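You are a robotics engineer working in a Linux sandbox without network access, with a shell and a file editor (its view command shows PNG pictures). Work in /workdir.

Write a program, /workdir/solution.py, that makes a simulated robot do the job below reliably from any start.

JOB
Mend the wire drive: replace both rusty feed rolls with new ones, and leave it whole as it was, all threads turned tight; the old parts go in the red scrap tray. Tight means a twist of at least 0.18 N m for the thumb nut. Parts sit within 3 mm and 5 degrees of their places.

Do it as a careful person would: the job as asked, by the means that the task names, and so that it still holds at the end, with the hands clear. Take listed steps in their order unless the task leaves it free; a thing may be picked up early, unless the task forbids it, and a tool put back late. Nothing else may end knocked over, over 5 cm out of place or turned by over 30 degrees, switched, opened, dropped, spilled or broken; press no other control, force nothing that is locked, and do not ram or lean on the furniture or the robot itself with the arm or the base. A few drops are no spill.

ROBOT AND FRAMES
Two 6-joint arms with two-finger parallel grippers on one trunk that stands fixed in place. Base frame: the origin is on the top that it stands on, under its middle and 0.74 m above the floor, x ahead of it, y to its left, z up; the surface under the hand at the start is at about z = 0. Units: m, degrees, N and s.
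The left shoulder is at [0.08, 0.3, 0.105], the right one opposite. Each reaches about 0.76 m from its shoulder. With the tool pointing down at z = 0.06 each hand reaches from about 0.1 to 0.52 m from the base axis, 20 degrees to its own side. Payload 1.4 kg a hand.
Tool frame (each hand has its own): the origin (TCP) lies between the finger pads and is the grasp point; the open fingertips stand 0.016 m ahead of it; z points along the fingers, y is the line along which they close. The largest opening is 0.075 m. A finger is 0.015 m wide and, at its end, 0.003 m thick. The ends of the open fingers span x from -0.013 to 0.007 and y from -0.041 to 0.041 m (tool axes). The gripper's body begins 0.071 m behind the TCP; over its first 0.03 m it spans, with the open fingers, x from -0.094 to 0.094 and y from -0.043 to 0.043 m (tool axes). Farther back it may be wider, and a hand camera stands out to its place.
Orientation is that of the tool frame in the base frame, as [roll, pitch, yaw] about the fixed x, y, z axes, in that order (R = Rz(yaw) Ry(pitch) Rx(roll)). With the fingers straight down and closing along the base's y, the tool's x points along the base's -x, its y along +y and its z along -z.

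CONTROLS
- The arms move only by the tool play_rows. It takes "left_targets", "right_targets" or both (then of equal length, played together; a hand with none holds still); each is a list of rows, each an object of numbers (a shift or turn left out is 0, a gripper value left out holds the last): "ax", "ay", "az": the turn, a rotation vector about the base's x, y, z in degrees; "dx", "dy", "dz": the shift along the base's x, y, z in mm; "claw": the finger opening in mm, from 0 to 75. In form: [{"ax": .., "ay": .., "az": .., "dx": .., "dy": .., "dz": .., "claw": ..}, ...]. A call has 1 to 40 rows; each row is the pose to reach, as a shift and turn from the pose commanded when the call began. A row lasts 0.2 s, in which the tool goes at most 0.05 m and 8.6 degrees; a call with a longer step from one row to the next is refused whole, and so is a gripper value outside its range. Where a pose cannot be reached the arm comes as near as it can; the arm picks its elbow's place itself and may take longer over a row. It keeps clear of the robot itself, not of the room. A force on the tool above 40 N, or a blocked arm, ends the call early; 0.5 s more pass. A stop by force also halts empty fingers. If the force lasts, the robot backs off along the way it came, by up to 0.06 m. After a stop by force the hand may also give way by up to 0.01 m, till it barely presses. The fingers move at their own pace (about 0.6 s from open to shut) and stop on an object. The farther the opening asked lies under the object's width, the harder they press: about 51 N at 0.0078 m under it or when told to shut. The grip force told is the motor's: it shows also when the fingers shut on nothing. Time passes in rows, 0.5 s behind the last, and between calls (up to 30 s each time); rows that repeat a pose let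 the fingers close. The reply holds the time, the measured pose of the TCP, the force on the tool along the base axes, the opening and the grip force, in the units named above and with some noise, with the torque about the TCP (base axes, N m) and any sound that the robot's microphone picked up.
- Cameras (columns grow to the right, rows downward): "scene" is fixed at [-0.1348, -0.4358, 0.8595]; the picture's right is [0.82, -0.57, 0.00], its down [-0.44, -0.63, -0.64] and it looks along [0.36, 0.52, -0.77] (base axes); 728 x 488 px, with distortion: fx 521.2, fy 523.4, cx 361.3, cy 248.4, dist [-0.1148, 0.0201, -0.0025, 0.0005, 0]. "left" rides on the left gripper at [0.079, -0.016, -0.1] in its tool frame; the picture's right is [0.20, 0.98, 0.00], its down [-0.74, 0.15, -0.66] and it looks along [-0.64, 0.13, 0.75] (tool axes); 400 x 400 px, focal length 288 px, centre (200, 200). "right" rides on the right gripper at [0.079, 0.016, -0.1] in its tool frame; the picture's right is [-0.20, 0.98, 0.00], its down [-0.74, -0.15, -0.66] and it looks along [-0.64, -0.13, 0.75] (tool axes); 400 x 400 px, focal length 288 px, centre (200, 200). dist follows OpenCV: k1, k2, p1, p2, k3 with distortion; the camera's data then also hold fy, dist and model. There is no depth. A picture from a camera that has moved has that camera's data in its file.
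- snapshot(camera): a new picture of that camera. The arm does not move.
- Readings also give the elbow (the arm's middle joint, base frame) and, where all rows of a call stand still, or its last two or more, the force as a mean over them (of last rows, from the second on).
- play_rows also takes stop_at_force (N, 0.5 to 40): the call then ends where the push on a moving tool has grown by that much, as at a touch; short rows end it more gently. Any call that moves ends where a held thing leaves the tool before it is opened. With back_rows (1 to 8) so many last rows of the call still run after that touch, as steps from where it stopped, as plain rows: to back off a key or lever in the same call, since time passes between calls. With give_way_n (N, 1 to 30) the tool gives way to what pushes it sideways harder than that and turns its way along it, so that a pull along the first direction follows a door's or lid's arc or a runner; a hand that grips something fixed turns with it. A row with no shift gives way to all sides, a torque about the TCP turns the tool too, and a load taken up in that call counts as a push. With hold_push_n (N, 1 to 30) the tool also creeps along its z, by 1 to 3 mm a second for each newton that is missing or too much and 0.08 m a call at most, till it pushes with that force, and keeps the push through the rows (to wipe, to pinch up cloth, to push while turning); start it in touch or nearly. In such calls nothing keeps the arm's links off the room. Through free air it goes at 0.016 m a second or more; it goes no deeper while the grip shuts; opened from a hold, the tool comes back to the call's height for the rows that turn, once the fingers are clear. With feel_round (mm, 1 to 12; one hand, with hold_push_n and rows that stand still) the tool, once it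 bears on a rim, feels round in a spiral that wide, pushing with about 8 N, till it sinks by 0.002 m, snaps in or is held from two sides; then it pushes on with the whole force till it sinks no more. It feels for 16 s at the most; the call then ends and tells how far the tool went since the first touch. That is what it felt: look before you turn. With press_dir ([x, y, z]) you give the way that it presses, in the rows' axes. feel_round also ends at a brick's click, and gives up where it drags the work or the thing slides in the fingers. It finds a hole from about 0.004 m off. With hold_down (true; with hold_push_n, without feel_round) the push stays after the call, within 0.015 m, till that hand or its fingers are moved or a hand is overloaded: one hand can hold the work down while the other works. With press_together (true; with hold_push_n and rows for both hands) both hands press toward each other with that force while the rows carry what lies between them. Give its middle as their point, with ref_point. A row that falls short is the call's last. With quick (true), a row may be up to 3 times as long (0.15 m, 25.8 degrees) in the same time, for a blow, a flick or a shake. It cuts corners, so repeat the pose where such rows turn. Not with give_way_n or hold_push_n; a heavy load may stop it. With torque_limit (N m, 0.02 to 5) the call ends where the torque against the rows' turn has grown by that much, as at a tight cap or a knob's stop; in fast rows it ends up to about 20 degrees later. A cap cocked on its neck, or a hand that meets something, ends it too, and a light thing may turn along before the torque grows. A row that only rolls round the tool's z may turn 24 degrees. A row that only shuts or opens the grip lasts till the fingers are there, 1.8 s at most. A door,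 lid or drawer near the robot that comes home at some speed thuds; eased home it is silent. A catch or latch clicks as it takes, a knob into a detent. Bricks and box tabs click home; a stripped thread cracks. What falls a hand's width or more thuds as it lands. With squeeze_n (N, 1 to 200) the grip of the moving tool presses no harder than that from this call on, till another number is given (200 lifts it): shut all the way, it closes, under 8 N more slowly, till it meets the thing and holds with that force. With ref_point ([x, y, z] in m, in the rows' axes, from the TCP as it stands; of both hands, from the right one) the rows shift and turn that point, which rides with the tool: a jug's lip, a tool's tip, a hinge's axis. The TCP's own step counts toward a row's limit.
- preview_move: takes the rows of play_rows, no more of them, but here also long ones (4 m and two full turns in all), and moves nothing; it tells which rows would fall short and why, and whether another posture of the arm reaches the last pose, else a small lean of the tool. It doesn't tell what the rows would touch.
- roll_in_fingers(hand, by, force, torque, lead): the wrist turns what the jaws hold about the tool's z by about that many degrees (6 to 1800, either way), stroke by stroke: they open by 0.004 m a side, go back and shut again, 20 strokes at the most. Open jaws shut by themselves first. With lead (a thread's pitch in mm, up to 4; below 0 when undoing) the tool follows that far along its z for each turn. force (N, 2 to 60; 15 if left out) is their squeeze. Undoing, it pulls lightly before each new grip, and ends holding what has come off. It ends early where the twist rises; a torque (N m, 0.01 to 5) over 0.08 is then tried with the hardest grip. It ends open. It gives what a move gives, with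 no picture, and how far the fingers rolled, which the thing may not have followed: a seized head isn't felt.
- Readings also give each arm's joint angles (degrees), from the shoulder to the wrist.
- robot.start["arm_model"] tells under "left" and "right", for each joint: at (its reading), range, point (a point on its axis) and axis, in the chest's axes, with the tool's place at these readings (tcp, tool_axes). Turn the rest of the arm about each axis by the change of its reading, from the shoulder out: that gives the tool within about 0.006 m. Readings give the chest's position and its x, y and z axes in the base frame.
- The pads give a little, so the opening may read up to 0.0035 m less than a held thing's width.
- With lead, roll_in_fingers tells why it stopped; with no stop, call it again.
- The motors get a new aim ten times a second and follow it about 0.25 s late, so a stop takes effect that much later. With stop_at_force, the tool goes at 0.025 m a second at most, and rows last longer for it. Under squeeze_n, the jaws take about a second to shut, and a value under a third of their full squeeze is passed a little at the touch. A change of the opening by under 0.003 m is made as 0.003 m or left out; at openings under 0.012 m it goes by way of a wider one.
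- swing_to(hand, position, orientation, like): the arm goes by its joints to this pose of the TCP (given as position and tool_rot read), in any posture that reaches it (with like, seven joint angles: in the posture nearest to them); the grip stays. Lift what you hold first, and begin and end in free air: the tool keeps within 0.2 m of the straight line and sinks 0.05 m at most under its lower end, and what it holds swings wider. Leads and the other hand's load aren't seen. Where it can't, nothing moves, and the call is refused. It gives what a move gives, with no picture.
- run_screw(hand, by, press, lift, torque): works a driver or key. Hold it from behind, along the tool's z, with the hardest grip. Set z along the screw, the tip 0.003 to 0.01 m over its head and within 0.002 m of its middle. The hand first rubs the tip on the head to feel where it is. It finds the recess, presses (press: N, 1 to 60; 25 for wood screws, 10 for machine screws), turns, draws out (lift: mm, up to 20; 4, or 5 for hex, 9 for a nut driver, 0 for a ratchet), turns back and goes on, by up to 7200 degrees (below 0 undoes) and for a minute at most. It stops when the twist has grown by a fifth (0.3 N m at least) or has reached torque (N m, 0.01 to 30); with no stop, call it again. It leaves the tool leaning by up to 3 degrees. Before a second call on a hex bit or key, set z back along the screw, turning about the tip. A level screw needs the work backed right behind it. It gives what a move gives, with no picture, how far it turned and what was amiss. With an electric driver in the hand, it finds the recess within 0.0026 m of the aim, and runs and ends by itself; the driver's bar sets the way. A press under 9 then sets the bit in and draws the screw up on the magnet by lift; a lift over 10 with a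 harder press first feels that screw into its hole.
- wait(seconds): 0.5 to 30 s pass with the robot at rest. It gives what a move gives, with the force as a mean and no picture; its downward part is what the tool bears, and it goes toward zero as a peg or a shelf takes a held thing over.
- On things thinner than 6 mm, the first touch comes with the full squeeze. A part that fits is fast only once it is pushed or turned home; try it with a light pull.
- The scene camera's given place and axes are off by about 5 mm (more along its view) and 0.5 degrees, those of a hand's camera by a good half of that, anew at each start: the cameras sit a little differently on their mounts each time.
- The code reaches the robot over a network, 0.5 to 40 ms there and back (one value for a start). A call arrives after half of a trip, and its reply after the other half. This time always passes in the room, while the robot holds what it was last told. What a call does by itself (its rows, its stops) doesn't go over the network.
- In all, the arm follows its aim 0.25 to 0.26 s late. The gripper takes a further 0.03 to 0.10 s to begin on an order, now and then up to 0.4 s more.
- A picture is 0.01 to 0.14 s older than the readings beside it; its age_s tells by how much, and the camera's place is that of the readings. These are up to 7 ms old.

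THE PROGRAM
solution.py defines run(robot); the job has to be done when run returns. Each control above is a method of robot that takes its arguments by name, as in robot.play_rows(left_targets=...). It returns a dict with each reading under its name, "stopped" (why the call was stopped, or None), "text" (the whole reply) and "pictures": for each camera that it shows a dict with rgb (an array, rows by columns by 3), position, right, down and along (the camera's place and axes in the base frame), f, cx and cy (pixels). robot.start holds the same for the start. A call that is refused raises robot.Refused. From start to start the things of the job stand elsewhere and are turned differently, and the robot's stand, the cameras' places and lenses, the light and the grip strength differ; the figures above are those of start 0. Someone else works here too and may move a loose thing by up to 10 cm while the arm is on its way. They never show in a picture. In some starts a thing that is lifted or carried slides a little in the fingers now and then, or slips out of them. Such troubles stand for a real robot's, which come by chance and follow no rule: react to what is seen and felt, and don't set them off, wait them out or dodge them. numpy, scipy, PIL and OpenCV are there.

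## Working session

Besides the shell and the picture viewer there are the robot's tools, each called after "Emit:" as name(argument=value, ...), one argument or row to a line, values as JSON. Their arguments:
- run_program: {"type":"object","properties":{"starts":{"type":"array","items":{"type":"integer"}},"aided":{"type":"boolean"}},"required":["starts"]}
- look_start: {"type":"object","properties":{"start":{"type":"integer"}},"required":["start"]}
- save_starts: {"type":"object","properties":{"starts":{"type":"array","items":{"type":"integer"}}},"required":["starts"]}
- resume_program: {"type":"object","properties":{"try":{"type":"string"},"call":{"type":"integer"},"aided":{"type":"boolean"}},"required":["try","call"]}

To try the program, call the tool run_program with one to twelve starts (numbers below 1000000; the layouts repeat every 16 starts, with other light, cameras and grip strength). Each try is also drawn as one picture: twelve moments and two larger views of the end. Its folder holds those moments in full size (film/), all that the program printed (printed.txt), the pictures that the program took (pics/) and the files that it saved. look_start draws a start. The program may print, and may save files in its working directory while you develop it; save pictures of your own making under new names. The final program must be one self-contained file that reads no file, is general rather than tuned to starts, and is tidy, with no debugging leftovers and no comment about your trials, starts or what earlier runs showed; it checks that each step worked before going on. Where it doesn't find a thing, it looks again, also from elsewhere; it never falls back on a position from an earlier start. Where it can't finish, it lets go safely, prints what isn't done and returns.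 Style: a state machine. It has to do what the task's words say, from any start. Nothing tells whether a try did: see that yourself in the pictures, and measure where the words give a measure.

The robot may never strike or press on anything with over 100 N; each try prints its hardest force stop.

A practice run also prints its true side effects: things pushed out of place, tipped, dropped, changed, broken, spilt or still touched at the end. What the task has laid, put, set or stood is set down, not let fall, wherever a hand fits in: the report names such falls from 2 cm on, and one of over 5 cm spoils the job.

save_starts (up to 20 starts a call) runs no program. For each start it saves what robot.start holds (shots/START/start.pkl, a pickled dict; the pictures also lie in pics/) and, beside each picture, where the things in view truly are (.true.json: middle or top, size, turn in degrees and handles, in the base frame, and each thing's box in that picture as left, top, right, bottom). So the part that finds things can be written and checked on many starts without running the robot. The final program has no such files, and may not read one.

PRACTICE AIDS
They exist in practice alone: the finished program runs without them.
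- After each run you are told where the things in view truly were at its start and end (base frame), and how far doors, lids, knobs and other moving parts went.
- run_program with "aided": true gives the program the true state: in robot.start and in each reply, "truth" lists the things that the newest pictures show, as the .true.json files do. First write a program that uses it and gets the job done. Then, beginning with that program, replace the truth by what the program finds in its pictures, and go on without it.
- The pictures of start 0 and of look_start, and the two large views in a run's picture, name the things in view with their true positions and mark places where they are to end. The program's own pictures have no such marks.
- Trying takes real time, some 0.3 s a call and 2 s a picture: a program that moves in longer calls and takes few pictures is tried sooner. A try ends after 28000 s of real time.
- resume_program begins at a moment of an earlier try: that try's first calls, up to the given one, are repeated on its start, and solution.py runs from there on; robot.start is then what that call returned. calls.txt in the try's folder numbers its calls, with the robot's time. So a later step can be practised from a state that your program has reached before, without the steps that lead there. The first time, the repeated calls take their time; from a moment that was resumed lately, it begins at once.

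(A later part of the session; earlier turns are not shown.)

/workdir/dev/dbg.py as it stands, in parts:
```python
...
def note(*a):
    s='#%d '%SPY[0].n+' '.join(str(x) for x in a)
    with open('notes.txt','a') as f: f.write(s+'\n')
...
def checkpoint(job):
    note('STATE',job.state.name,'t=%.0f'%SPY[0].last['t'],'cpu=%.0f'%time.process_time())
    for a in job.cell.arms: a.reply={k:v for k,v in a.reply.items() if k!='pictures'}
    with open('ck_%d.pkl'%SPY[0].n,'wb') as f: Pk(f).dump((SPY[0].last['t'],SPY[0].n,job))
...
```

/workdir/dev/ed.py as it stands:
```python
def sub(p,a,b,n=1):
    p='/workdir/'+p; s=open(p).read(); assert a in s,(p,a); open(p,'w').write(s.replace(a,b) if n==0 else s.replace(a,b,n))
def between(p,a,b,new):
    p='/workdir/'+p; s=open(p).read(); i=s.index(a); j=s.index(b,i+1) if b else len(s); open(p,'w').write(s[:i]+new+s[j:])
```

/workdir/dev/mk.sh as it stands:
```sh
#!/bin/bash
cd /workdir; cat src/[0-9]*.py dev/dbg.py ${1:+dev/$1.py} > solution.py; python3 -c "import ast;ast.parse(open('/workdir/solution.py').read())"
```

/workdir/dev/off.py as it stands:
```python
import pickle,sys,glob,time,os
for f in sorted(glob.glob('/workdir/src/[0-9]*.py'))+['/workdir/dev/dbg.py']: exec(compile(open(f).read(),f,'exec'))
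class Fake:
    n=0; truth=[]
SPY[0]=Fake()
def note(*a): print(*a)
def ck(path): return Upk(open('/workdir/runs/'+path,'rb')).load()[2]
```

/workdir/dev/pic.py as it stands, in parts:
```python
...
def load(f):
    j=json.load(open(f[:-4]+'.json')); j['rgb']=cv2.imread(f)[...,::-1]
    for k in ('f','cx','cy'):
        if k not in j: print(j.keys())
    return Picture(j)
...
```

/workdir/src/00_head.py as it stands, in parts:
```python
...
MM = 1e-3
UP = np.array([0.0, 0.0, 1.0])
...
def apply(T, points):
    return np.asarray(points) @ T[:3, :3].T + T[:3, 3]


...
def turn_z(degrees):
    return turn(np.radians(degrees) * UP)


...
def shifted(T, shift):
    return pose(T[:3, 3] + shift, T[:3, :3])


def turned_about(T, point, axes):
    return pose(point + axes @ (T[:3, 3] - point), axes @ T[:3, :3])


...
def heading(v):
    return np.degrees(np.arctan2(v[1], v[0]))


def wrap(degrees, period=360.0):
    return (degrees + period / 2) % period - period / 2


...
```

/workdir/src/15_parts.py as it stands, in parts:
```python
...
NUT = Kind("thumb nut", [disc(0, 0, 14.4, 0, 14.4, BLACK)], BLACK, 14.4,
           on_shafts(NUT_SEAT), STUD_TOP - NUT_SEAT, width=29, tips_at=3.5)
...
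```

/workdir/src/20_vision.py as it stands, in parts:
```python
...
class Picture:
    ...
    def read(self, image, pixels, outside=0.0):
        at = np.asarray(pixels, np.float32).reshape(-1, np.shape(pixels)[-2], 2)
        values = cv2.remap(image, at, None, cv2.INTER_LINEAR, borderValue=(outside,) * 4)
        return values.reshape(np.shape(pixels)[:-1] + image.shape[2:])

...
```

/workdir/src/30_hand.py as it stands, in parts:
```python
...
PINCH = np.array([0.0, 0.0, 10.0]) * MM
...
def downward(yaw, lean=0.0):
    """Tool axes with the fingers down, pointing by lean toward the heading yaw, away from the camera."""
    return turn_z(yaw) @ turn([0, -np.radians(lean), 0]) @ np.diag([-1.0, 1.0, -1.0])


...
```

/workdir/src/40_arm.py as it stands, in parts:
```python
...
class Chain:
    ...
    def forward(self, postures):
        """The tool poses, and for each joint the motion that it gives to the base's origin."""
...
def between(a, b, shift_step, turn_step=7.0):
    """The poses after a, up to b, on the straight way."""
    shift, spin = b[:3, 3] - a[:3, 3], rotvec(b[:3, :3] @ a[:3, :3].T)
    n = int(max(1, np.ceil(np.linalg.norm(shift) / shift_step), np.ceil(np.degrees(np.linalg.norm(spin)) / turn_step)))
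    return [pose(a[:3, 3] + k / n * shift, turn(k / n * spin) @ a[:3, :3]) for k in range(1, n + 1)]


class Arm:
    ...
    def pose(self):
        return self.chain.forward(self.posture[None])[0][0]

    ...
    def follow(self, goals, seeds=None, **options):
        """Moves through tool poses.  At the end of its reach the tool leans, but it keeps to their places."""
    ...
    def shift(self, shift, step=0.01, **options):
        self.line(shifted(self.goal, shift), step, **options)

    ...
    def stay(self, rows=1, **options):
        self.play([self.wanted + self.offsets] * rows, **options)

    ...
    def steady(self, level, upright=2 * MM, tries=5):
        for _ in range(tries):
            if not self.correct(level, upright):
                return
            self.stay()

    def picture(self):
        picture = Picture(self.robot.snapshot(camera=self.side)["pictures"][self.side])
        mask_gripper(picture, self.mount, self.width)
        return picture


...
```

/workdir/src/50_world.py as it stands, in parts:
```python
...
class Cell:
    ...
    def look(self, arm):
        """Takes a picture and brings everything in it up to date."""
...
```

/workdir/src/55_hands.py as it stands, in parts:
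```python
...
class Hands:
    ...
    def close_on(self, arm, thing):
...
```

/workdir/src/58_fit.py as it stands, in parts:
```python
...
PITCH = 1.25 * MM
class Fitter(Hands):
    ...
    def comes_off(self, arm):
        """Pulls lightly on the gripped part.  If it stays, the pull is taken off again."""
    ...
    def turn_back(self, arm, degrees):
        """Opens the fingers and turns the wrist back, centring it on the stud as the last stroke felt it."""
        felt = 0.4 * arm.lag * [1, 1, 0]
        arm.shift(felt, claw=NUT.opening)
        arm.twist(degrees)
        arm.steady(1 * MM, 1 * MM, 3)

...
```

```bash
cd /workdir && cat > dev/x3.py <<'EOF'
def experiment(job):
    cell,hands=job.cell,job.hands
    arm,nut,seat,stroke=job.exp
    def st(tag):
        tr=[t['centre'] for t in SPY[0].truth if t['name']=='thumb nut']
        note(tag,'z %.1f'%(arm.pose[2,3]/MM),'lag',arm.lag/MM,'j6 lag %.1f'%np.degrees(arm.joints[5]-arm.wanted[5]),'w %.1f'%(arm.width/MM),'F',arm.reply[arm.side+'_contact_force'],'M',arm.reply[arm.side+'_torque'])
    def twist(degrees,rise,step,**options):
        start, posture = arm.goal, arm.wanted + arm.offsets
        axis = apply(start, PINCH)
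        parts = np.linspace(0, 1, int(np.ceil(abs(degrees) / step)) + 1)[1:]
        goals = [shifted(turned_about(start, axis, turn_z(degrees * part)), rise * part * UP) for part in parts]
        wrist = np.eye(6)[5] * np.radians(degrees) * arm.chain.forward(posture[None])[1][0, 5, 5]
        arm.follow(goals, posture + np.outer(parts, wrist), **options)
    def truth():
        arm.picture(); note('truth',[(np.array(t['centre'])*1e3,t.get('turn'),t.get('tilt')) for t in SPY[0].truth if t['name']=='thumb nut'])
    st('begin'); truth()
    for k in range(14):
        j0=arm.joints[5]
        try:
            twist(-stroke,-1*MM*stroke/360,8,torque_limit=0.25)
        except Trouble as e:
            note('STOP',e,'turned %.0f'%np.degrees(arm.joints[5]-j0)); st('stop'); truth()
            arm.stay(3); st('after'); checkpoint(job)
            if k>3: break
        st('stroke %d'%k); truth()
        if k==0:
            arm.shift(arm.lag*UP)
            if hands.comes_off(arm):
                note('not caught'); return
            arm.held=None; nut.seat=seat
        hands.turn_back(arm,np.degrees(abs(arm.joints[5]-j0)))
        hands.close_on(arm,nut)
        st('closed')
    arm.stay(claw=NUT.opening); arm.shift(0.03*UP); cell.look(arm); truth()
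EOF
dev/mk.sh x3; for s in 3 2 5 11; do echo == $s; tail -14 runs/019_start$s/notes.txt | cut -c1-150; done
```

```text
== 3
#341 lower z 122.2 lag [-0.  -0.6  2.2] F [1.1, 1.4, -0.5]
#342 lower z 120.1 lag [-0.8 -0.2  2.1] F [-3.6, -4.1, -4.3]
#343 lower z 118.7 lag [-0.2 -0.1  2.7] F [2.8, 5.0, 2.3]
#344 lower z 116.9 lag [ 0.9 -0.1  2.9] F [0.8, 0.8, 0.8]
#345 lower z 115.2 lag [1.  0.6 3.3] F [-4.2, -4.0, -3.8]
#346 lower z 115.3 lag [0.6 1.  5.4] F [-0.8, -0.7, -0.3]
#347 lower z 114.8 lag [0.6 0.6 6.9] F [-0.3, -0.5, 0.4]
#348 lower z 113.0 lag [0.9 0.5 7. ] F [-0.2, 0.7, 0.4]
#349 lower z 110.7 lag [0.7 0.9 6.7] F [0.0, -0.2, 0.9]
#350 lower z 109.6 lag [0.8 0.7 7.6] F [-0.9, 0.3, -0.3]
#350 left [0.7 0.8 1.8]
#351 grip 0.78 151 [ 0.3  0.1 -0.3 -0.   0.2  0.1]
#351 drive 0.68 204 jump [-0.1  0.4 -0.4  0.  -0.   0. ]
#351 locate thumb nut 0.86 27 at [210.8 220.8   6.8] tilt 0 err [-6.2 -1.2 -2.2] t0
== 2
#313 TXT ["left hand out of reach, approached as far as the arm can: row 1 (row 1: the arm would meet the robot's body; short by 0.004 m and 0.0 degre
#314 TXT ["left hand out of reach, approached as far as the arm can: row 1 (row 1: the arm would meet the robot's body; short by 0.004 m and 0.0 degre
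#317 locate new roll 0.83 162 at [41.4 68.3  8.9] tilt 1 err [  0.4 -15.7   2.9] t0
#317 hover error [-1.2 -2.2 -2.6] 0.6243477895133234
#324 locate new roll 0.83 162 at [41.2 68.7  8.7] tilt 1 err [  0.2 -15.3   2.7] t0
#324 hover error [-0.8 -1.8 -2.3] 0.6844613418289954
#331 locate new roll 0.83 162 at [41.1 68.6  8.8] tilt 1 err [  0.1 -15.4   2.8] t0
#331 hover error [-0.8 -1.8 -2.5] 0.6914003394229965
#338 locate new roll 0.83 161 at [41.2 68.6  8.8] tilt 1 err [  0.2 -15.4   2.8] t0
#338 hover error [-0.7 -1.7 -2.6] 0.6424355816019567
#345 locate new roll 0.83 161 at [41.1 68.5  8.7] tilt 1 err [  0.1 -15.5   2.7] t0
#345 hover error [-0.7 -1.6 -2.7] 0.6494320885066213
#346 TXT ["left hand out of reach, approached as far as the arm can: row 1 (row 1: the arm would meet the robot's body; short by 0.008 m and 0.0 degre
#346 down lag [ 0.7  1.6 18.3]
== 5
#251 lower z 20.3 lag [ 0.2 -0.8  5. ] F [-0.1, -0.1, 6.0]
#251 set down at [373.4 232.7  -3. ]
#255 locate rusty roll 0.71 71 at [372.6 233.8   4.8] tilt 1 err [ 3.6  2.8 -5.2] t0
#255 locate scrap tray 0.74 180 at [373.5 202.    7.5] tilt 2 err [ 3.5  2.  -7.5] t0
#255 STATE SCRAP_ROLL t=407 cpu=31
#255 grip for rusty roll inf None
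#255 grip for rusty roll 1.007963697633623 ('right', 10, 80)
#258 drive 0.75 330 jump [ 0.6  0.4  0.1  0.1  0.2 -0. ]
#262 drive 0.76 298 jump [ 0.2 -0.5  0.1  0.1  0.1  0. ]
#262 hover error [-0.1  0.5  0. ] 0.2483539663198638
#263 down lag [-0.3 -0.8  0.6]
#266 lifted lag [-1.  -1.2 -0.7] 0.0384
#267 grip 0.66 50 [-0.6  0.1  2.1  0.2 -0.2 -0.1]
#267 drive 0.77 211 jump [-0.2  0.3 -0.2 -0.  -0.1  0. ]
== 11
#323 lower z 115.4 lag [ 0.1 -0.3  3.1] F [0.9, -1.0, -0.1]
#324 lower z 114.1 lag [-0.  -0.6  3.8] F [0.6, 0.3, 0.2]
#325 lower z 111.1 lag [ 0.3 -0.4  2.8] F [2.4, -2.3, 1.9]
#326 lower z 109.3 lag [-0.2 -0.8  3. ] F [-0.3, -0.7, -0.1]
#327 lower z 107.8 lag [ 0.1 -0.6  3.5] F [2.1, -1.3, 2.5]
#328 lower z 107.7 lag [-0.1 -0.9  5.4] F [1.8, -1.6, 4.6]
#329 lower z 107.5 lag [-0.2 -1.1  7.2] F [2.6, -2.5, 5.9]
#329 left [ 0.2 -0.8 -0.9]
#330 grip 0.73 145 [ 0.3 -0.1 -0.4  0.1  0.6 -0.1]
#330 drive 0.70 206 jump [ 0.3  0.2 -0.3 -0.   0.   0. ]
#334 drive 0.74 389 jump [-0.1 -0.4 -0.3  0.1 -0.1 -0.1]
#334 STATE ROLL_ON t=505 cpu=45
#334 grip for new roll 9.996784282480728 ('left', 0, 320)
#336 locate new roll 0.80 89 at [334.5  26.6   4.7] tilt 0 err [-1.5 -3.4 -1.3] t0
```

Emit:
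resume_program(
  try="019_start0",
  call=410,
  aided=true,
)

```text
start 0: the program ran to its end; ended at 673 s after 33 calls; force stops 0; side effects: wd roll1 is still touched; picture: runs/020_start0/film.png
truly, at the start (base frame, m): new feed roll middle [0.147, -0.223, 0.006], turned -41.0 degrees; new feed roll middle [0.163, -0.049, 0.006], turned 6.0 degrees; roll guard middle [0.238, 0.0, 0.111], turned -90.0 degrees; scrap top [0.32, 0.3, 0.004], turned -90.0 degrees; red scrap tray middle [0.32, 0.3, 0.015], turned -90.0 degrees; peg board middle [0.25, -0.27, 0.01], turned -90.0 degrees; leaflet middle [0.625, 0.11, 0.133], turned -100.0 degrees
truly, at the end (base frame, m): new feed roll middle [0.254, -0.033, 0.096], turned 47.0 degrees; new feed roll middle [0.254, 0.033, 0.096], turned -146.0 degrees; thumb nut middle [0.254, 0.033, 0.113], turned 58.0 degrees; roll guard middle [0.223, 0.523, 0.033], turned -1.0 degrees; red scrap tray middle [0.32, 0.3, 0.015], turned -90.0 degrees; peg board middle [0.25, -0.27, 0.01], turned -90.0 degrees; leaflet middle [0.625, 0.11, 0.133], turned -100.0 degrees
restored (np.float64(0.0002099999999999897), '/workdir/runs/019_start0/ck_410.pkl', 410)
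Traceback (most recent call last):
  File "solution.py", line 1760, in run
    (globals().get('experiment') or Job.run)(job)
    ~~~~~~~~~~~~~~~~~~~~~~~~~~~~~~~~~~~~~~~~^^^^^
  File "solution.py", line 1793, in experiment
    hands.turn_back(arm,np.degrees(abs(arm.joints[5]-j0)))
    ~~~~~~~~~~~~~~~^^^^^^^^^^^^^^^^^^^^^^^^^^^^^^^^^^^^^^^
  File "solution.py", line 1553, in turn_back
    arm.twist(degrees)
    ~~~~~~~~~^^^^^^^^^
  File "solution.py", line 871, in twist
    self.follow(goals, posture + np.outer(parts, wrist), quick=True)
    ~~~~~~~~~~~^^^^^^^^^^^^^^^^^^^^^^^^^^^^^^^^^^^^^^^^^^^^^^^^^^^^^
  File "solution.py", line 855, in follow
    raise Trouble("the %s arm can't follow that way" % self.side)
<run_path>.Trouble: the left arm can't follow that way
```

```bash
cd /workdir && cat runs/020_start0/notes.txt | cut -c1-260; tail -8 runs/020_start0/moves.txt | cut -c1-220
```

```text
#410 begin z 126.0 lag [-0.4 -0.3  4.9] j6 lag 0.0 w 27.5 F [1.6, 0.1, 2.0] M [0.09, 0.01, -0.03]
#411 truth [(array([254.,  33., 116.]), None, 0)]
#412 stroke 0 z 126.3 lag [ 0.6 -0.9  5.8] j6 lag 0.4 w 27.5 F [2.7, -1.8, 2.9] M [0.01, 0.12, 0.1]
#413 truth [(array([254.,  33., 116.]), None, 0)]
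#415 pull from z 126.3 rose 0.8 lag [ 0.3  0.2 -8.3] 0.0275
#421 closed z 126.3 lag [-1.3  0.2 -0. ] j6 lag 0.2 w 27.2 F [-0.2, -1.0, -0.2] M [0.17, -0.04, -0.02]
#422 stroke 1 z 126.4 lag [ 1.5 -0.4  0.6] j6 lag 0.7 w 27.2 F [2.0, -2.1, 1.1] M [0.08, 0.13, 0.06]
#423 truth [(array([254.,  33., 115.]), None, 0)]
#427 closed z 125.7 lag [-0.3  1.2 -0. ] j6 lag 0.1 w 27.0 F [1.1, -2.7, 1.4] M [0.27, 0.01, -0.03]
#428 stroke 2 z 126.0 lag [-1.  -1.   0.8] j6 lag 0.9 w 27.0 F [2.6, -1.1, 0.4] M [-0.24, 0.27, 0.05]
#429 truth [(array([254.,  33., 114.]), None, 0)]
#433 closed z 124.8 lag [-0.6  1.2 -0.4] j6 lag -0.0 w 27.2 F [-2.0, 0.2, 0.6] M [0.18, 0.02, 0.01]
#434 stroke 3 z 125.2 lag [-1.7 -0.9  0.5] j6 lag 1.4 w 28.0 F [1.6, 4.0, 0.2] M [-0.84, 0.37, 0.01]
#435 truth [(array([254.,  33., 114.]), None, 0)]
#440 closed z 124.5 lag [-0.   0.8  0.1] j6 lag 0.0 w 28.5 F [0.8, -0.2, -0.4] M [0.29, -0.13, -0.06]
#441 stroke 4 z 126.5 lag [-4.3 -2.7  2.7] j6 lag 2.1 w 29.0 F [-0.1, 7.0, -0.3] M [-0.91, 0.44, 0.02]
#442 truth [(array([254.,  33., 113.]), None, 0)]
#434 l 25 rows to [ -0.3   2.8  -4.7  -5.   -8.8 178.3] | p [254.3  38.1 124.4] j [  64.8    7.7   98.2   75.8   98.7 -115.6] w 28.0 F [1.6, 4.0, 0.2] M [-0.84, 0.37, 0.01]
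#436 l 1 rows to [-0.7 -0.3  0.   0.  -0.   0.  43. ] | p [254.7  36.9 124.7] j [  65.6    8.    98.2   75.9  100.4 -116.5] w 43.0 F [-0.1, 0.3, 0.3] M [-0.11, 0.07, 0.08]
#437 l 11 rows to [  2.6  -1.9   4.6   2.9   1.7 159.9] | p [258.6  38.1 128.1] j [44.2 27.7 72.5 86.9 77.8 20.1] w 43.0 F [1.1, -2.6, 0.4] M [-0.01, -0.1, -0.08]
#438 l 1 rows to [-0.4 -1.1  0.  -0.1  0.1 -0. ] | p [258.   36.9 128.2] j [44.2 27.6 72.5 86.7 77.6 20.3] w 43.0 F [3.4, -2.1, 1.4] M [0.03, 0.0, -0.03]
#439 l 1 rows to [ 0.  0.  0. -0.  0. -0.  0.] | p [258.3  38.  128.5] j [44.1 27.7 72.4 86.9 77.6 20.2] w 28.5 F [-6.3, 3.8, -0.9] M [0.25, -0.15, -0.05]
#440 l 2 rows to [ 0.  0.  0.  0. -0.  0.] | p [258.1  37.6 128.6] j [44.1 27.7 72.5 86.9 77.6 20.2] w 28.5 F [0.8, -0.2, -0.4] M [0.29, -0.13, -0.06]
#441 l 25 rows to [  -2.     2.9   -5.6   16.4   12.5 -167.3] | p [251.6  37.  125.5] j [  72.3   10.4   99.7   77.5  113.4 -114.9] w 29.0 F [-0.1, 7.0, -0.3] M [-0.91, 0.44, 0.02]
#443 l 1 rows to [-1.7 -1.   0.   0.  -0.   0.  43. ] | p [252.6  36.8 125.6] j [  73.    11.1   99.7   78.   115.5 -115.7] w 43.0 F [0.4, 0.8, 1.2] M [-0.14, 0.11, 0.07]
```

```bash
cd /workdir && cat > /tmp/e.py <<'EOF'
exec(open('/workdir/dev/ed.py').read())
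between('src/40_arm.py','    def twist(self','    def stay(self','''    def upright(self, point, yaw):
        """The tool's pose with the fingers straight down at a point; yaw counts from the line from the foot."""
        return pose(point, downward(heading(point - self.foot) + yaw)) @ pose(-PINCH)

    def yaw_of(self, T):
        return wrap(heading(-T[:3, 0]) - heading(apply(T, PINCH) - self.foot))

    def twist(self, yaw, lead=0.0, step=15.0, **options):
        """Turns the upright tool about its fingertips to that yaw, following a thread of that lead."""
        point, first = apply(self.goal, PINCH), self.yaw_of(self.goal)
        yaws = np.linspace(first, yaw, int(abs(yaw - first) / step) + 2)[1:]
        goals = [self.upright(point + lead * (y - first) / 360 * UP, y) for y in yaws]
        self.follow(goals, self.chain.home, **options, **({"quick": True} if step > 8 else {}))

''')
EOF
python3 /tmp/e.py; cat > dev/x3.py <<'EOF'
def experiment(job):
    cell,hands=job.cell,job.hands
    arm,nut,seat,stroke=job.exp
    def st(tag):
        note(tag,'z %.1f'%(arm.pose[2,3]/MM),'lag',arm.lag/MM,'yaw %.1f goal %.1f'%(arm.yaw_of(arm.pose),arm.yaw_of(arm.goal)),'w %.1f'%(arm.width/MM),'F',arm.reply[arm.side+'_contact_force'],'M',arm.reply[arm.side+'_torque'])
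    def truth():
        arm.picture(); note('truth',[{k:v for k,v in t.items() if k not in('box','size','name')} for t in SPY[0].truth if t['name']=='thumb nut'])
    st('begin'); truth()
    for k in range(14):
        try:
            arm.twist(-100,PITCH,15,torque_limit=0.25)
        except Trouble as e:
            note('STOP',e); st('stop'); truth()
            arm.stay(3); st('after'); checkpoint(job)
            if k>3: break
        st('stroke %d'%k)
        if k==0:
            arm.shift(arm.lag*UP)
            if hands.comes_off(arm):
                note('not caught'); return
            arm.held=None; nut.seat=seat
        arm.shift(0.4*arm.lag*[1,1,0], claw=NUT.opening); arm.twist(100); arm.steady(1*MM,1*MM,3)
        hands.close_on(arm,nut)
        st('closed'); checkpoint(job)
    arm.stay(claw=NUT.opening); arm.shift(0.03*UP); cell.look(arm); truth()
EOF
dev/mk.sh x3
```

```text
(no output)
```

Emit:
resume_program(
  try="019_start0",
  call=410,
  aided=true,
)

```text
start 0: the program ran to its end; ended at 706 s after 57 calls; force stops 0; side effects: none; picture: runs/021_start0/film.png
truly, at the start (base frame, m): new feed roll middle [0.147, -0.223, 0.006], turned -41.0 degrees; new feed roll middle [0.163, -0.049, 0.006], turned 6.0 degrees; roll guard middle [0.238, 0.0, 0.111], turned -90.0 degrees; scrap top [0.32, 0.3, 0.004], turned -90.0 degrees; red scrap tray middle [0.32, 0.3, 0.015], turned -90.0 degrees; peg board middle [0.25, -0.27, 0.01], turned -90.0 degrees; leaflet middle [0.625, 0.11, 0.133], turned -100.0 degrees
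truly, at the end (base frame, m): new feed roll middle [0.254, -0.033, 0.096], turned 47.0 degrees; new feed roll middle [0.254, 0.033, 0.096], turned -146.0 degrees; thumb nut middle [0.254, 0.033, 0.11], turned 49.0 degrees; roll guard middle [0.223, 0.523, 0.033], turned -1.0 degrees; rusty feed roll middle [0.319, 0.335, 0.01], turned 49.0 degrees; rusty feed roll middle [0.319, 0.271, 0.01], turned -68.0 degrees; scrap top [0.32, 0.3, 0.004], turned -90.0 degrees; red scrap tray middle [0.32, 0.3, 0.015], turned -90.0 degrees; peg board middle [0.25, -0.27, 0.01], turned -90.0 degrees; leaflet middle [0.625, 0.11, 0.133], turned -100.0 degrees
restored (np.float64(0.00010999999999997989), '/workdir/runs/019_start0/ck_410.pkl', 410)
```

```bash
cd /workdir && grep -v STATE runs/021_start0/notes.txt | cut -c1-260
```

```text
#410 begin z 126.0 lag [-0.4 -0.3  4.9] yaw 99.8 goal 99.8 w 27.5 F [1.6, 0.1, 2.0] M [0.09, 0.01, -0.03]
#411 truth [{'centre': [0.254, 0.033, 0.116], 'yaw': -97.0, 'tilt': 0, 'foot_top_z': [0.108, 0.125]}]
#412 stroke 0 z 126.3 lag [ 0.2 -1.1  6. ] yaw -99.6 goal -100.0 w 27.5 F [5.6, -6.1, 5.3] M [0.07, 0.12, 0.06]
#414 pull from z 126.6 rose 0.0 lag [ 0.2  0.1 -8.7] 0.0275
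#420 closed z 126.2 lag [-0.7 -0.  -0.1] yaw 100.1 goal 100.0 w 26.7 F [-1.3, -0.4, -0.2] M [0.06, -0.04, 0.0]
#421 stroke 1 z 126.4 lag [2.5 0.9 0.7] yaw -99.8 goal -100.0 w 26.7 F [0.3, -0.9, 1.2] M [-0.15, -0.25, 0.08]
#426 closed z 125.8 lag [-0.5  0.9  0.2] yaw 99.9 goal 100.0 w 27.8 F [0.5, -0.6, 0.6] M [0.01, 0.05, -0.01]
#427 stroke 2 z 126.3 lag [-1.3 -0.8  1.3] yaw -98.9 goal -100.0 w 27.8 F [4.9, -8.1, 3.2] M [0.1, 0.1, 0.09]
#432 closed z 125.0 lag [-0.5  0.6  0. ] yaw 100.2 goal 100.0 w 26.7 F [0.4, -0.7, 0.7] M [0.03, 0.03, -0.03]
#433 stroke 3 z 125.1 lag [0.8 0.  0.9] yaw -99.4 goal -100.0 w 26.7 F [4.4, -5.6, 3.8] M [0.14, 0.17, 0.09]
#437 closed z 124.3 lag [-0.5  0.8  0. ] yaw 100.1 goal 100.0 w 27.8 F [1.1, -2.4, 0.4] M [0.08, 0.07, -0.03]
#438 stroke 4 z 124.3 lag [0.7 0.8 0.7] yaw -99.0 goal -100.0 w 27.8 F [-1.1, 2.5, 0.0] M [-0.24, -0.2, 0.09]
#442 closed z 123.4 lag [-0.3  1.  -0.2] yaw 100.2 goal 100.0 w 27.0 F [-0.6, 0.0, 0.1] M [-0.05, -0.08, 0.01]
#443 stroke 5 z 123.5 lag [0.1 0.1 0.6] yaw -99.2 goal -100.0 w 27.0 F [-0.8, 1.8, 1.0] M [-0.39, -0.31, 0.11]
#449 closed z 123.6 lag [-0.3  1.   0.7] yaw 100.0 goal 100.0 w 27.2 F [0.3, 1.5, 0.7] M [-0.18, -0.1, -0.04]
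#450 stroke 6 z 124.0 lag [-1.8 -1.7  1.8] yaw -98.9 goal -100.0 w 27.0 F [0.7, 0.3, 2.3] M [0.0, -0.09, -0.04]
#454 closed z 121.9 lag [-0.6  0.5 -0.3] yaw 99.9 goal 100.0 w 27.5 F [-1.6, 0.3, 0.0] M [0.02, -0.05, 0.04]
#455 stroke 7 z 122.3 lag [0.8 0.3 0.8] yaw -99.1 goal -100.0 w 27.5 F [0.0, 0.2, -0.7] M [-0.3, -0.28, 0.09]
#460 closed z 121.3 lag [-1.   0.3 -0.1] yaw 100.5 goal 100.0 w 27.0 F [1.4, -0.8, 1.1] M [0.17, 0.06, -0.04]
#461 TXT ['stopped in row 6 (left hand): the torque grew by the amount asked; the commanded pose is now the measured one']
#461 STOP stopped in row 6 (left hand): the torque grew by the amount asked; the commanded pose is now the measured one
#461 stop z 121.8 lag [0. 0. 0.] yaw 32.1 goal 32.1 w 26.5 F [3.1, -2.6, 2.2] M [-0.18, 0.16, -0.14]
#462 truth [{'centre': [0.254, 0.033, 0.11], 'yaw': 49.0, 'tilt': 0, 'foot_top_z': [0.102, 0.119]}]
#463 after z 121.7 lag [-0.2 -0.  -0.1] yaw 32.2 goal 32.1 w 26.5 F [2.5, -1.8, 0.7] M [-0.25, 0.05, -0.12]
#466 drive 0.79 414 jump [ 0.3 -0.7 -0.2 -0.  -0.1 -0. ]
#467 truth [{'centre': [0.254, 0.033, 0.11], 'yaw': 49.0, 'tilt': 0, 'foot_top_z': [0.102, 0.119]}]
```

```bash
cd /workdir && cat > dev/x4.py <<'EOF'
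def experiment(job):
    cell,hands=job.cell,job.hands
    arm,nut,seat,stroke=job.exp
    def st(tag):
        note(tag,'z %.1f'%(arm.pose[2,3]/MM),'lag',arm.lag/MM,'yaw %.1f goal %.1f'%(arm.yaw_of(arm.pose),arm.yaw_of(arm.goal)),'w %.1f'%(arm.width/MM),'F',arm.reply[arm.side+'_contact_force'],'M',arm.reply[arm.side+'_torque'])
    def truth():
        arm.picture(); note('truth',[{k:v for k,v in t.items() if k not in('box','size','name')} for t in SPY[0].truth if t['name']=='thumb nut'])
    st('begin'); truth()
    for k in range(24):
        arm.twist(arm.yaw_of(arm.goal)-(2 if k<12 else 5),PITCH,2)
        st('step')
        if k%4==3: truth()
    arm.stay(3); st('after')
    arm.stay(claw=NUT.opening); arm.shift(0.03*UP); cell.look(arm); truth()
EOF
dev/mk.sh x4
```

```text
(no output)
```

Emit:
resume_program(
  try="021_start0",
  call=463,
  aided=true,
)

```text
start 0: the program ran to its end; ended at 733 s after 36 calls; force stops 0; side effects: none; picture: runs/022_start0/film.png
truly, at the start (base frame, m): new feed roll middle [0.147, -0.223, 0.006], turned -41.0 degrees; new feed roll middle [0.163, -0.049, 0.006], turned 6.0 degrees; roll guard middle [0.238, 0.0, 0.111], turned -90.0 degrees; scrap top [0.32, 0.3, 0.004], turned -90.0 degrees; red scrap tray middle [0.32, 0.3, 0.015], turned -90.0 degrees; peg board middle [0.25, -0.27, 0.01], turned -90.0 degrees; leaflet middle [0.625, 0.11, 0.133], turned -100.0 degrees
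truly, at the end (base frame, m): new feed roll middle [0.254, -0.033, 0.096], turned 47.0 degrees; new feed roll middle [0.254, 0.033, 0.096], turned -146.0 degrees; thumb nut middle [0.254, 0.033, 0.11], turned 31.0 degrees; roll guard middle [0.223, 0.523, 0.033], turned -1.0 degrees; rusty feed roll middle [0.319, 0.335, 0.01], turned 49.0 degrees; rusty feed roll middle [0.319, 0.271, 0.01], turned -68.0 degrees; scrap top [0.32, 0.3, 0.004], turned -90.0 degrees; red scrap tray middle [0.32, 0.3, 0.015], turned -90.0 degrees; peg board middle [0.25, -0.27, 0.01], turned -90.0 degrees; leaflet middle [0.625, 0.11, 0.133], turned -100.0 degrees
restored (np.float64(0.00030000000000000165), '/workdir/runs/021_start0/ck_463.pkl', 463)
```

```bash
cd /workdir && grep -v STATE runs/022_start0/notes.txt | cut -c1-260; head -3 runs/021_start0/calls.txt; tail -3 runs/021_start0/calls.txt
```

```text
#463 begin z 121.7 lag [-0.2 -0.  -0.1] yaw 32.2 goal 32.1 w 26.5 F [2.5, -1.8, 0.7] M [-0.25, 0.05, -0.12]
#464 truth [{'centre': [0.254, 0.033, 0.11], 'yaw': 49.0, 'tilt': 0, 'foot_top_z': [0.102, 0.119]}]
#465 step z 121.8 lag [-0.3 -0.4 -0. ] yaw 31.9 goal 30.1 w 26.5 F [2.2, -1.8, 1.5] M [-0.33, -0.06, 0.1]
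#466 step z 121.6 lag [-0.7 -0.4 -0.2] yaw 31.5 goal 28.1 w 26.5 F [0.5, 1.8, -0.2] M [0.04, 0.18, 0.27]
#467 step z 121.6 lag [-0.7 -0.5 -0.2] yaw 29.7 goal 26.1 w 26.5 F [-2.1, 2.1, -0.6] M [0.11, -0.05, 0.29]
#468 step z 121.7 lag [-0.8 -0.3 -0.1] yaw 28.4 goal 24.1 w 26.5 F [-2.1, 3.0, 0.3] M [0.02, 0.18, 0.35]
#469 truth [{'centre': [0.254, 0.033, 0.11], 'yaw': 47.0, 'tilt': 0, 'foot_top_z': [0.102, 0.119]}]
#470 step z 121.5 lag [-0.5 -0.4 -0.2] yaw 26.4 goal 22.1 w 26.5 F [-0.8, 2.0, -0.2] M [0.0, 0.18, 0.39]
#471 step z 121.6 lag [-0.4 -0.6 -0.1] yaw 24.3 goal 20.1 w 26.5 F [-1.4, 3.7, 0.0] M [-0.25, 0.01, 0.4]
#472 step z 121.6 lag [-0.5 -0.2 -0.1] yaw 22.5 goal 18.1 w 26.5 F [-3.1, 4.8, -0.4] M [-0.16, 0.13, 0.43]
#473 step z 121.6 lag [-0.2 -0.9 -0.1] yaw 21.0 goal 16.1 w 26.5 F [2.9, -2.0, 1.5] M [-0.06, 0.13, 0.48]
#474 truth [{'centre': [0.254, 0.033, 0.11], 'yaw': 41.0, 'tilt': 0, 'foot_top_z': [0.102, 0.119]}]
#475 step z 121.6 lag [-0.3 -0.6 -0.1] yaw 19.4 goal 14.1 w 26.5 F [-2.1, 2.8, -0.5] M [-0.08, -0.04, 0.52]
#476 step z 121.7 lag [-0.2 -0.7 -0. ] yaw 17.6 goal 12.1 w 26.5 F [-0.6, 2.1, 0.0] M [0.18, -0.01, 0.54]
#477 step z 121.7 lag [-0.5 -0.6 -0. ] yaw 15.8 goal 10.1 w 26.7 F [-1.6, -0.5, -0.5] M [0.23, -0.07, 0.71]
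#478 step z 121.6 lag [-0.4 -0.6 -0.1] yaw 14.0 goal 8.1 w 26.7 F [-3.6, 4.9, 0.6] M [0.07, -0.27, 0.67]
#479 truth [{'centre': [0.254, 0.033, 0.11], 'yaw': 36.0, 'tilt': 0, 'foot_top_z': [0.102, 0.119]}]
#480 step z 121.7 lag [-0.3 -0.8 -0. ] yaw 9.6 goal 3.1 w 27.0 F [-0.8, 1.8, 0.6] M [0.04, -0.11, 0.72]
#481 step z 121.8 lag [-0.4 -0.7  0.1] yaw 4.6 goal -1.9 w 27.5 F [1.4, -0.3, 0.7] M [-0.05, 0.11, 0.7]
#482 step z 122.0 lag [-0.2 -0.6  0.3] yaw -1.8 goal -6.9 w 27.8 F [4.5, -3.1, 3.1] M [-0.11, 0.14, 0.65]
#483 step z 121.8 lag [-0.3 -0.7  0.1] yaw -7.5 goal -11.9 w 27.8 F [1.4, -1.8, 1.9] M [0.17, 0.1, 0.41]
#484 truth [{'centre': [0.254, 0.033, 0.11], 'yaw': 33.0, 'tilt': 0, 'foot_top_z': [0.102, 0.119]}]
#485 step z 121.8 lag [-0.  -1.3  0.2] yaw -13.6 goal -16.9 w 27.5 F [2.7, -3.3, 2.2] M [-0.05, 0.17, 0.24]
#486 step z 122.0 lag [-0.1 -1.7  0.4] yaw -19.2 goal -21.9 w 27.0 F [3.6, -1.8, 2.9] M [0.0, 0.13, 0.18]
#487 step z 122.2 lag [-0.4 -1.6  0.6] yaw -23.1 goal -26.9 w 26.5 F [2.5, 0.3, 0.0] M [-0.25, 0.09, 0.21]
#488 step z 122.1 lag [-0.2 -1.6  0.5] yaw -26.5 goal -31.9 w 26.5 F [1.3, -1.2, 1.2] M [-0.17, -0.22, 0.52]
#489 truth [{'centre': [0.254, 0.033, 0.11], 'yaw': 32.0, 'tilt': 0, 'foot_top_z': [0.102, 0.119]}, {'centre': [0.207, -0.511, 0.009], 'yaw': 53.0, 'tilt': 0, 'foot_top_z': [0.0, 0.017]}]
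#490 step z 122.0 lag [-0.1 -1.1  0.5] yaw -31.2 goal -36.9 w 27.0 F [3.2, -3.9, 1.7] M [-0.06, -0.05, 0.61]
#491 step z 121.8 lag [-0.1 -1.2  0.3] yaw -36.5 goal -41.9 w 27.0 F [-1.4, 0.3, 0.1] M [0.07, -0.22, 0.56]
#492 step z 121.8 lag [-0.3 -1.2  0.3] yaw -41.1 goal -46.9 w 27.5 F [0.4, -1.2, 1.9] M [-0.03, -0.21, 0.65]
#493 step z 121.8 lag [-0.2 -1.1  0.3] yaw -46.5 goal -51.9 w 27.8 F [1.2, -2.2, 1.4] M [-0.12, -0.14, 0.57]
#494 truth [{'centre': [0.254, 0.033, 0.11], 'yaw': 32.0, 'tilt': 0, 'foot_top_z': [0.102, 0.119]}]
#495 after z 121.8 lag [-0.2 -1.1  0.3] yaw -46.7 goal -51.9 w 27.8 F [1.6, -2.0, 1.5] M [-0.07, 0.12, 0.57]
#498 drive 0.76 425 jump [-0.2  0.3  0.5 -0.1 -0.  -0.1]
#499 truth [{'centre': [0.254, 0.033, 0.11], 'yaw': 31.0, 'tilt': 0, 'foot_top_z': [0.102, 0.119]}]
1 4.2 s play_rows
2 5.6 s play_rows
3 9.8 s play_rows
465 705.7 s play_rows
466 705.7 s snapshot
467 706.3 s snapshot
```

```bash
cd /workdir && python3 dev/pic.py 019_start2 3 400 311 317:new 345:new 2>&1 | tail -3; grep -n "grip for\|search" runs/019_start2/notes.txt | tail -5; grep "^#31[0-4]\|^#346" runs/019_start2/moves.txt | cut -c1-200; grep snapshot runs/019_start2/calls.txt | tail -12 | tr '\n' ' '; cat dev/dry.py | head -70
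```

```text
    n,_,tag=a.partition(':'); n=int(n); tag,_,zoom=tag.partition(':'); pic=load(fs[n]); s=2 if not zoom else 4
                                                                                ~~^^^
KeyError: 311
45:#45 grip for guard 1.7577372836937541 ('left', 20, 0)
128:#250 grip for rusty roll 4.384282197659558 ('left', 10, 280)
150:#276 grip for rusty roll 4.958998351517034 ('left', 10, 290)
174:#300 grip for new roll 4.920936676640091 ('left', 40, 220)
181:#307 grip for new roll 3.01810958923325 ('left', 40, 80)
#310 l 1 rows to [ 0.  0.  0.  0.  0.  0. 54.] | p [51.6 86.5 58.7] j [ 78.7 -34.8 148.5  35.8  63.2 -38.8] w 53.9 F [1.3, -0.2, 1.1] M [0.01, -0.04, 0.02]
#311 l 2 rows to [ -1.6  -0.3 -26.1   0.3  -0.1   0. ] | p [51.1 85.7 37.9] j [ 78.8 -33.3 152.8  29.6  63.3 -38.6] w 53.9 F [0.9, -1.1, 1.9] M [0.06, 0.04, 0.01]
#312 l 1 rows to [-0.2  0.3 -4.2  0.4  0.  -0. ] | p [51.1 85.7 37.9] j [ 78.9 -33.3 152.8  29.6  63.4 -38.6] w 53.9 F [1.4, 0.6, 0.7] M [0.05, 0.01, -0.01]
#313 l 1 rows to [-0.2  0.3 -4.2  0.4  0.  -0. ] | p [51.1 85.7 37.9] j [ 78.9 -33.3 152.8  29.6  63.4 -38.6] w 53.9 F [0.7, 0.0, 1.7] M [0.01, -0.01, -0.01]
#314 l 1 rows to [-0.2  0.3 -3.7  0.4 -0.   0. ] | p [51.1 85.8 37.8] j [ 78.9 -33.3 152.8  29.6  63.4 -38.6] w 53.9 F [1.0, -0.5, 1.3] M [0.04, 0.0, 0.0]
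#346 l 2 rows to [ -0.1  -0.  -15.5   0.    0.   -0. ] | p [49.9 86.8 35.8] j [ 79.4 -32.6 152.7  29.9  63.7 -38.3] w 53.9 F [0.8, 1.3, -0.1] M [0.0, 0.03, -0.03]
283 498.0 s snapshot 288 504.3 s snapshot 290 510.1 s snapshot 300 518.1 s snapshot 303 529.4 s snapshot 307 532.9 s snapshot 309 542.8 s snapshot 317 548.7 s snapshot 324 553.4 s snapshot 331 558.2 s snapshot 338 563.0 s snapshot 345 567.8 s snapshot """Dry run of the planning over the layouts with a perfect robot and perfect sight."""
exec(open('/workdir/dev/off.py').read())
import json
def things(l):
    out={}
    for s in range(l,56,16):
      for f in glob.glob(f'/workdir/shots/{s}/pics/*.true.json'):
        for t in [t for t in json.load(open(f))['things'] if 'centre' in t]: out[(t['name'],tuple(np.round(t['centre'],2)))]=t
    return list(out.values())
class Rb: start=pickle.load(open('/workdir/shots/0/start.pkl','rb'))
OUT=[]
def note(*a):
    if a[0] in ('park','grip for','stroke','relay'): OUT.append(' '.join(('%.1f'%x if isinstance(x,float) else str(x)) for x in a))
def checkpoint(job): pass
ROWS=[0]
def play(self,postures,claw=None,**k):
    self.wanted=self.joints=np.asarray(postures)[-1]-self.offsets; self.aim=self.reading=self.drawn.forward(self.joints[None])[0][0]; ROWS[0]+=len(postures)+2.5
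    if claw is not None: self.width=claw
Arm.play=play
def look(self,arm):
    arm.sees_drive=True
    for t in self.things: t.in_view=True
Cell.look=look
def close_on(self,arm,thing): arm.width=thing.kind.width
Hands.close_on=close_on
def lower(self,arm,depth,*a,**k):
    T=self.cell.pose_of(arm.held); z=min([s[2,3] for s in arm.held.kind.seats]) if T[2,3]>0.07 else 0.004*(gap(T[:3,3],self.cell.all(TRAY)[0].T[:3,3])<0.05)
    arm.shift((z-T[2,3])*UP); return True
Hands.lower=lower
Fitter.comes_off=lambda self,arm: True
def world(l,rng=None):
    T=things(l); job=Job(Rb); cell=job.cell
    g=lambda n:[t for t in T if t['name']==n]
    cell.calibration.drive=pose(flat(g('roll guard')[0]['centre']))
    for k,n in ((TRAY,'red scrap tray'),(BOARD,'peg board')): t=g(n)[0]; cell.all(k)[0].T=pose(flat(t['centre']),turn_z(t['yaw']+90))
    B=cell.all(BOARD)[0].T
    for th,t in zip(cell.all(NEW_ROLL),g('new feed roll')):
        R=np.eye(3)
        if t['tilt']>5:
            p=apply(inv(B),t['centre']); d=np.array([np.sign(p[0]),0,0]) if abs(p[0])-0.035>abs(p[1])-0.075 else np.array([0,np.sign(p[1]),0]); R=turn(np.cross(UP,B[:3,:3]@d)*np.radians(t['tilt']))
        th.T=pose(np.array(t['centre'])-R@[0,0,0.006],R)
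    for a in cell.arms:
        if rng: a.offsets=np.radians(rng.normal(size=6)*[2,2,2,3,2.5,2.5])
        a.play([a.solve([job.hands.rest_pose(a)],a.chain.home)[0][0]])
    job.state=job.next_step(); return job
```

```bash
cd /workdir && cat dev/t16.py; ls runs/019_start2/film; python3 -c "
import pickle,numpy as np
s=pickle.load(open('shots/0/start.pkl','rb')); m=s['arm_model']['left']
for k in m: print(k,np.round(np.array(m[k]),3).tolist())
"
```

```text
exec(open('/workdir/dev/dry.py').read())
for l in map(int,sys.argv[1:]):
    job=world(l); OUT.clear(); t=time.time()
    try: job.run()
    except Trouble as e: OUT.append(str(e)); 
    print(l,job.cell.drive[:2,3]*1e3,'%.0fs'%(time.time()-t),job.state.name,' | '.join(OUT).replace('grip for ','').replace('rusty roll','old').replace('thumb ','').replace("'",""))
00_0s.png
01_17s.png
02_46s.png
03_64s.png
04_90s.png
05_124s.png
06_185s.png
07_235s.png
08_302s.png
09_378s.png
10_472s.png
11_570s.png
at [0.4, 25.86, 0.0, 76.38, 79.38, 89.76, 0.42]
range [[-148.0, 173.0], [-88.0, 118.0], [0.0, 0.0], [2.0, 175.0], [-88.0, 88.0], [2.0, 178.0], [-118.0, 118.0]]
point [[0.06, 0.3, -0.041], [0.08, 0.3, 0.0], [0.08, 0.3, 0.0], [0.195, 0.299, 0.238], [0.447, 0.297, 0.244], [0.485, 0.297, 0.169], [0.444, 0.297, 0.135]]
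axis [[0.0, 0.0, -1.0], [0.007, 1.0, 0.0], [0.0, 0.0, 0.0], [0.007, 1.0, 0.0], [0.007, 1.0, 0.0], [1.0, -0.007, -0.028], [0.028, 0.004, 1.0]]Traceback (most recent call last):
    return bound(*args, **kwds)
numpy._core._exceptions._UFuncOutputCastingError: Cannot cast ufunc 'multiply' output from dtype('float64') to dtype('bool') with casting rule 'same_kind'

During handling of the above exception, another exception occurred:

Traceback (most recent call last):
  File "<string>", line 4, in <module>
    for k in m: print(k,np.round(np.array(m[k]),3).tolist())
                        ~~~~~~~~^^^^^^^^^^^^^^^^^^
numpy._core._exceptions._UFuncOutputCastingError: Cannot cast ufunc 'multiply' output from dtype('float64') to dtype('bool') with casting rule 'same_kind'
```

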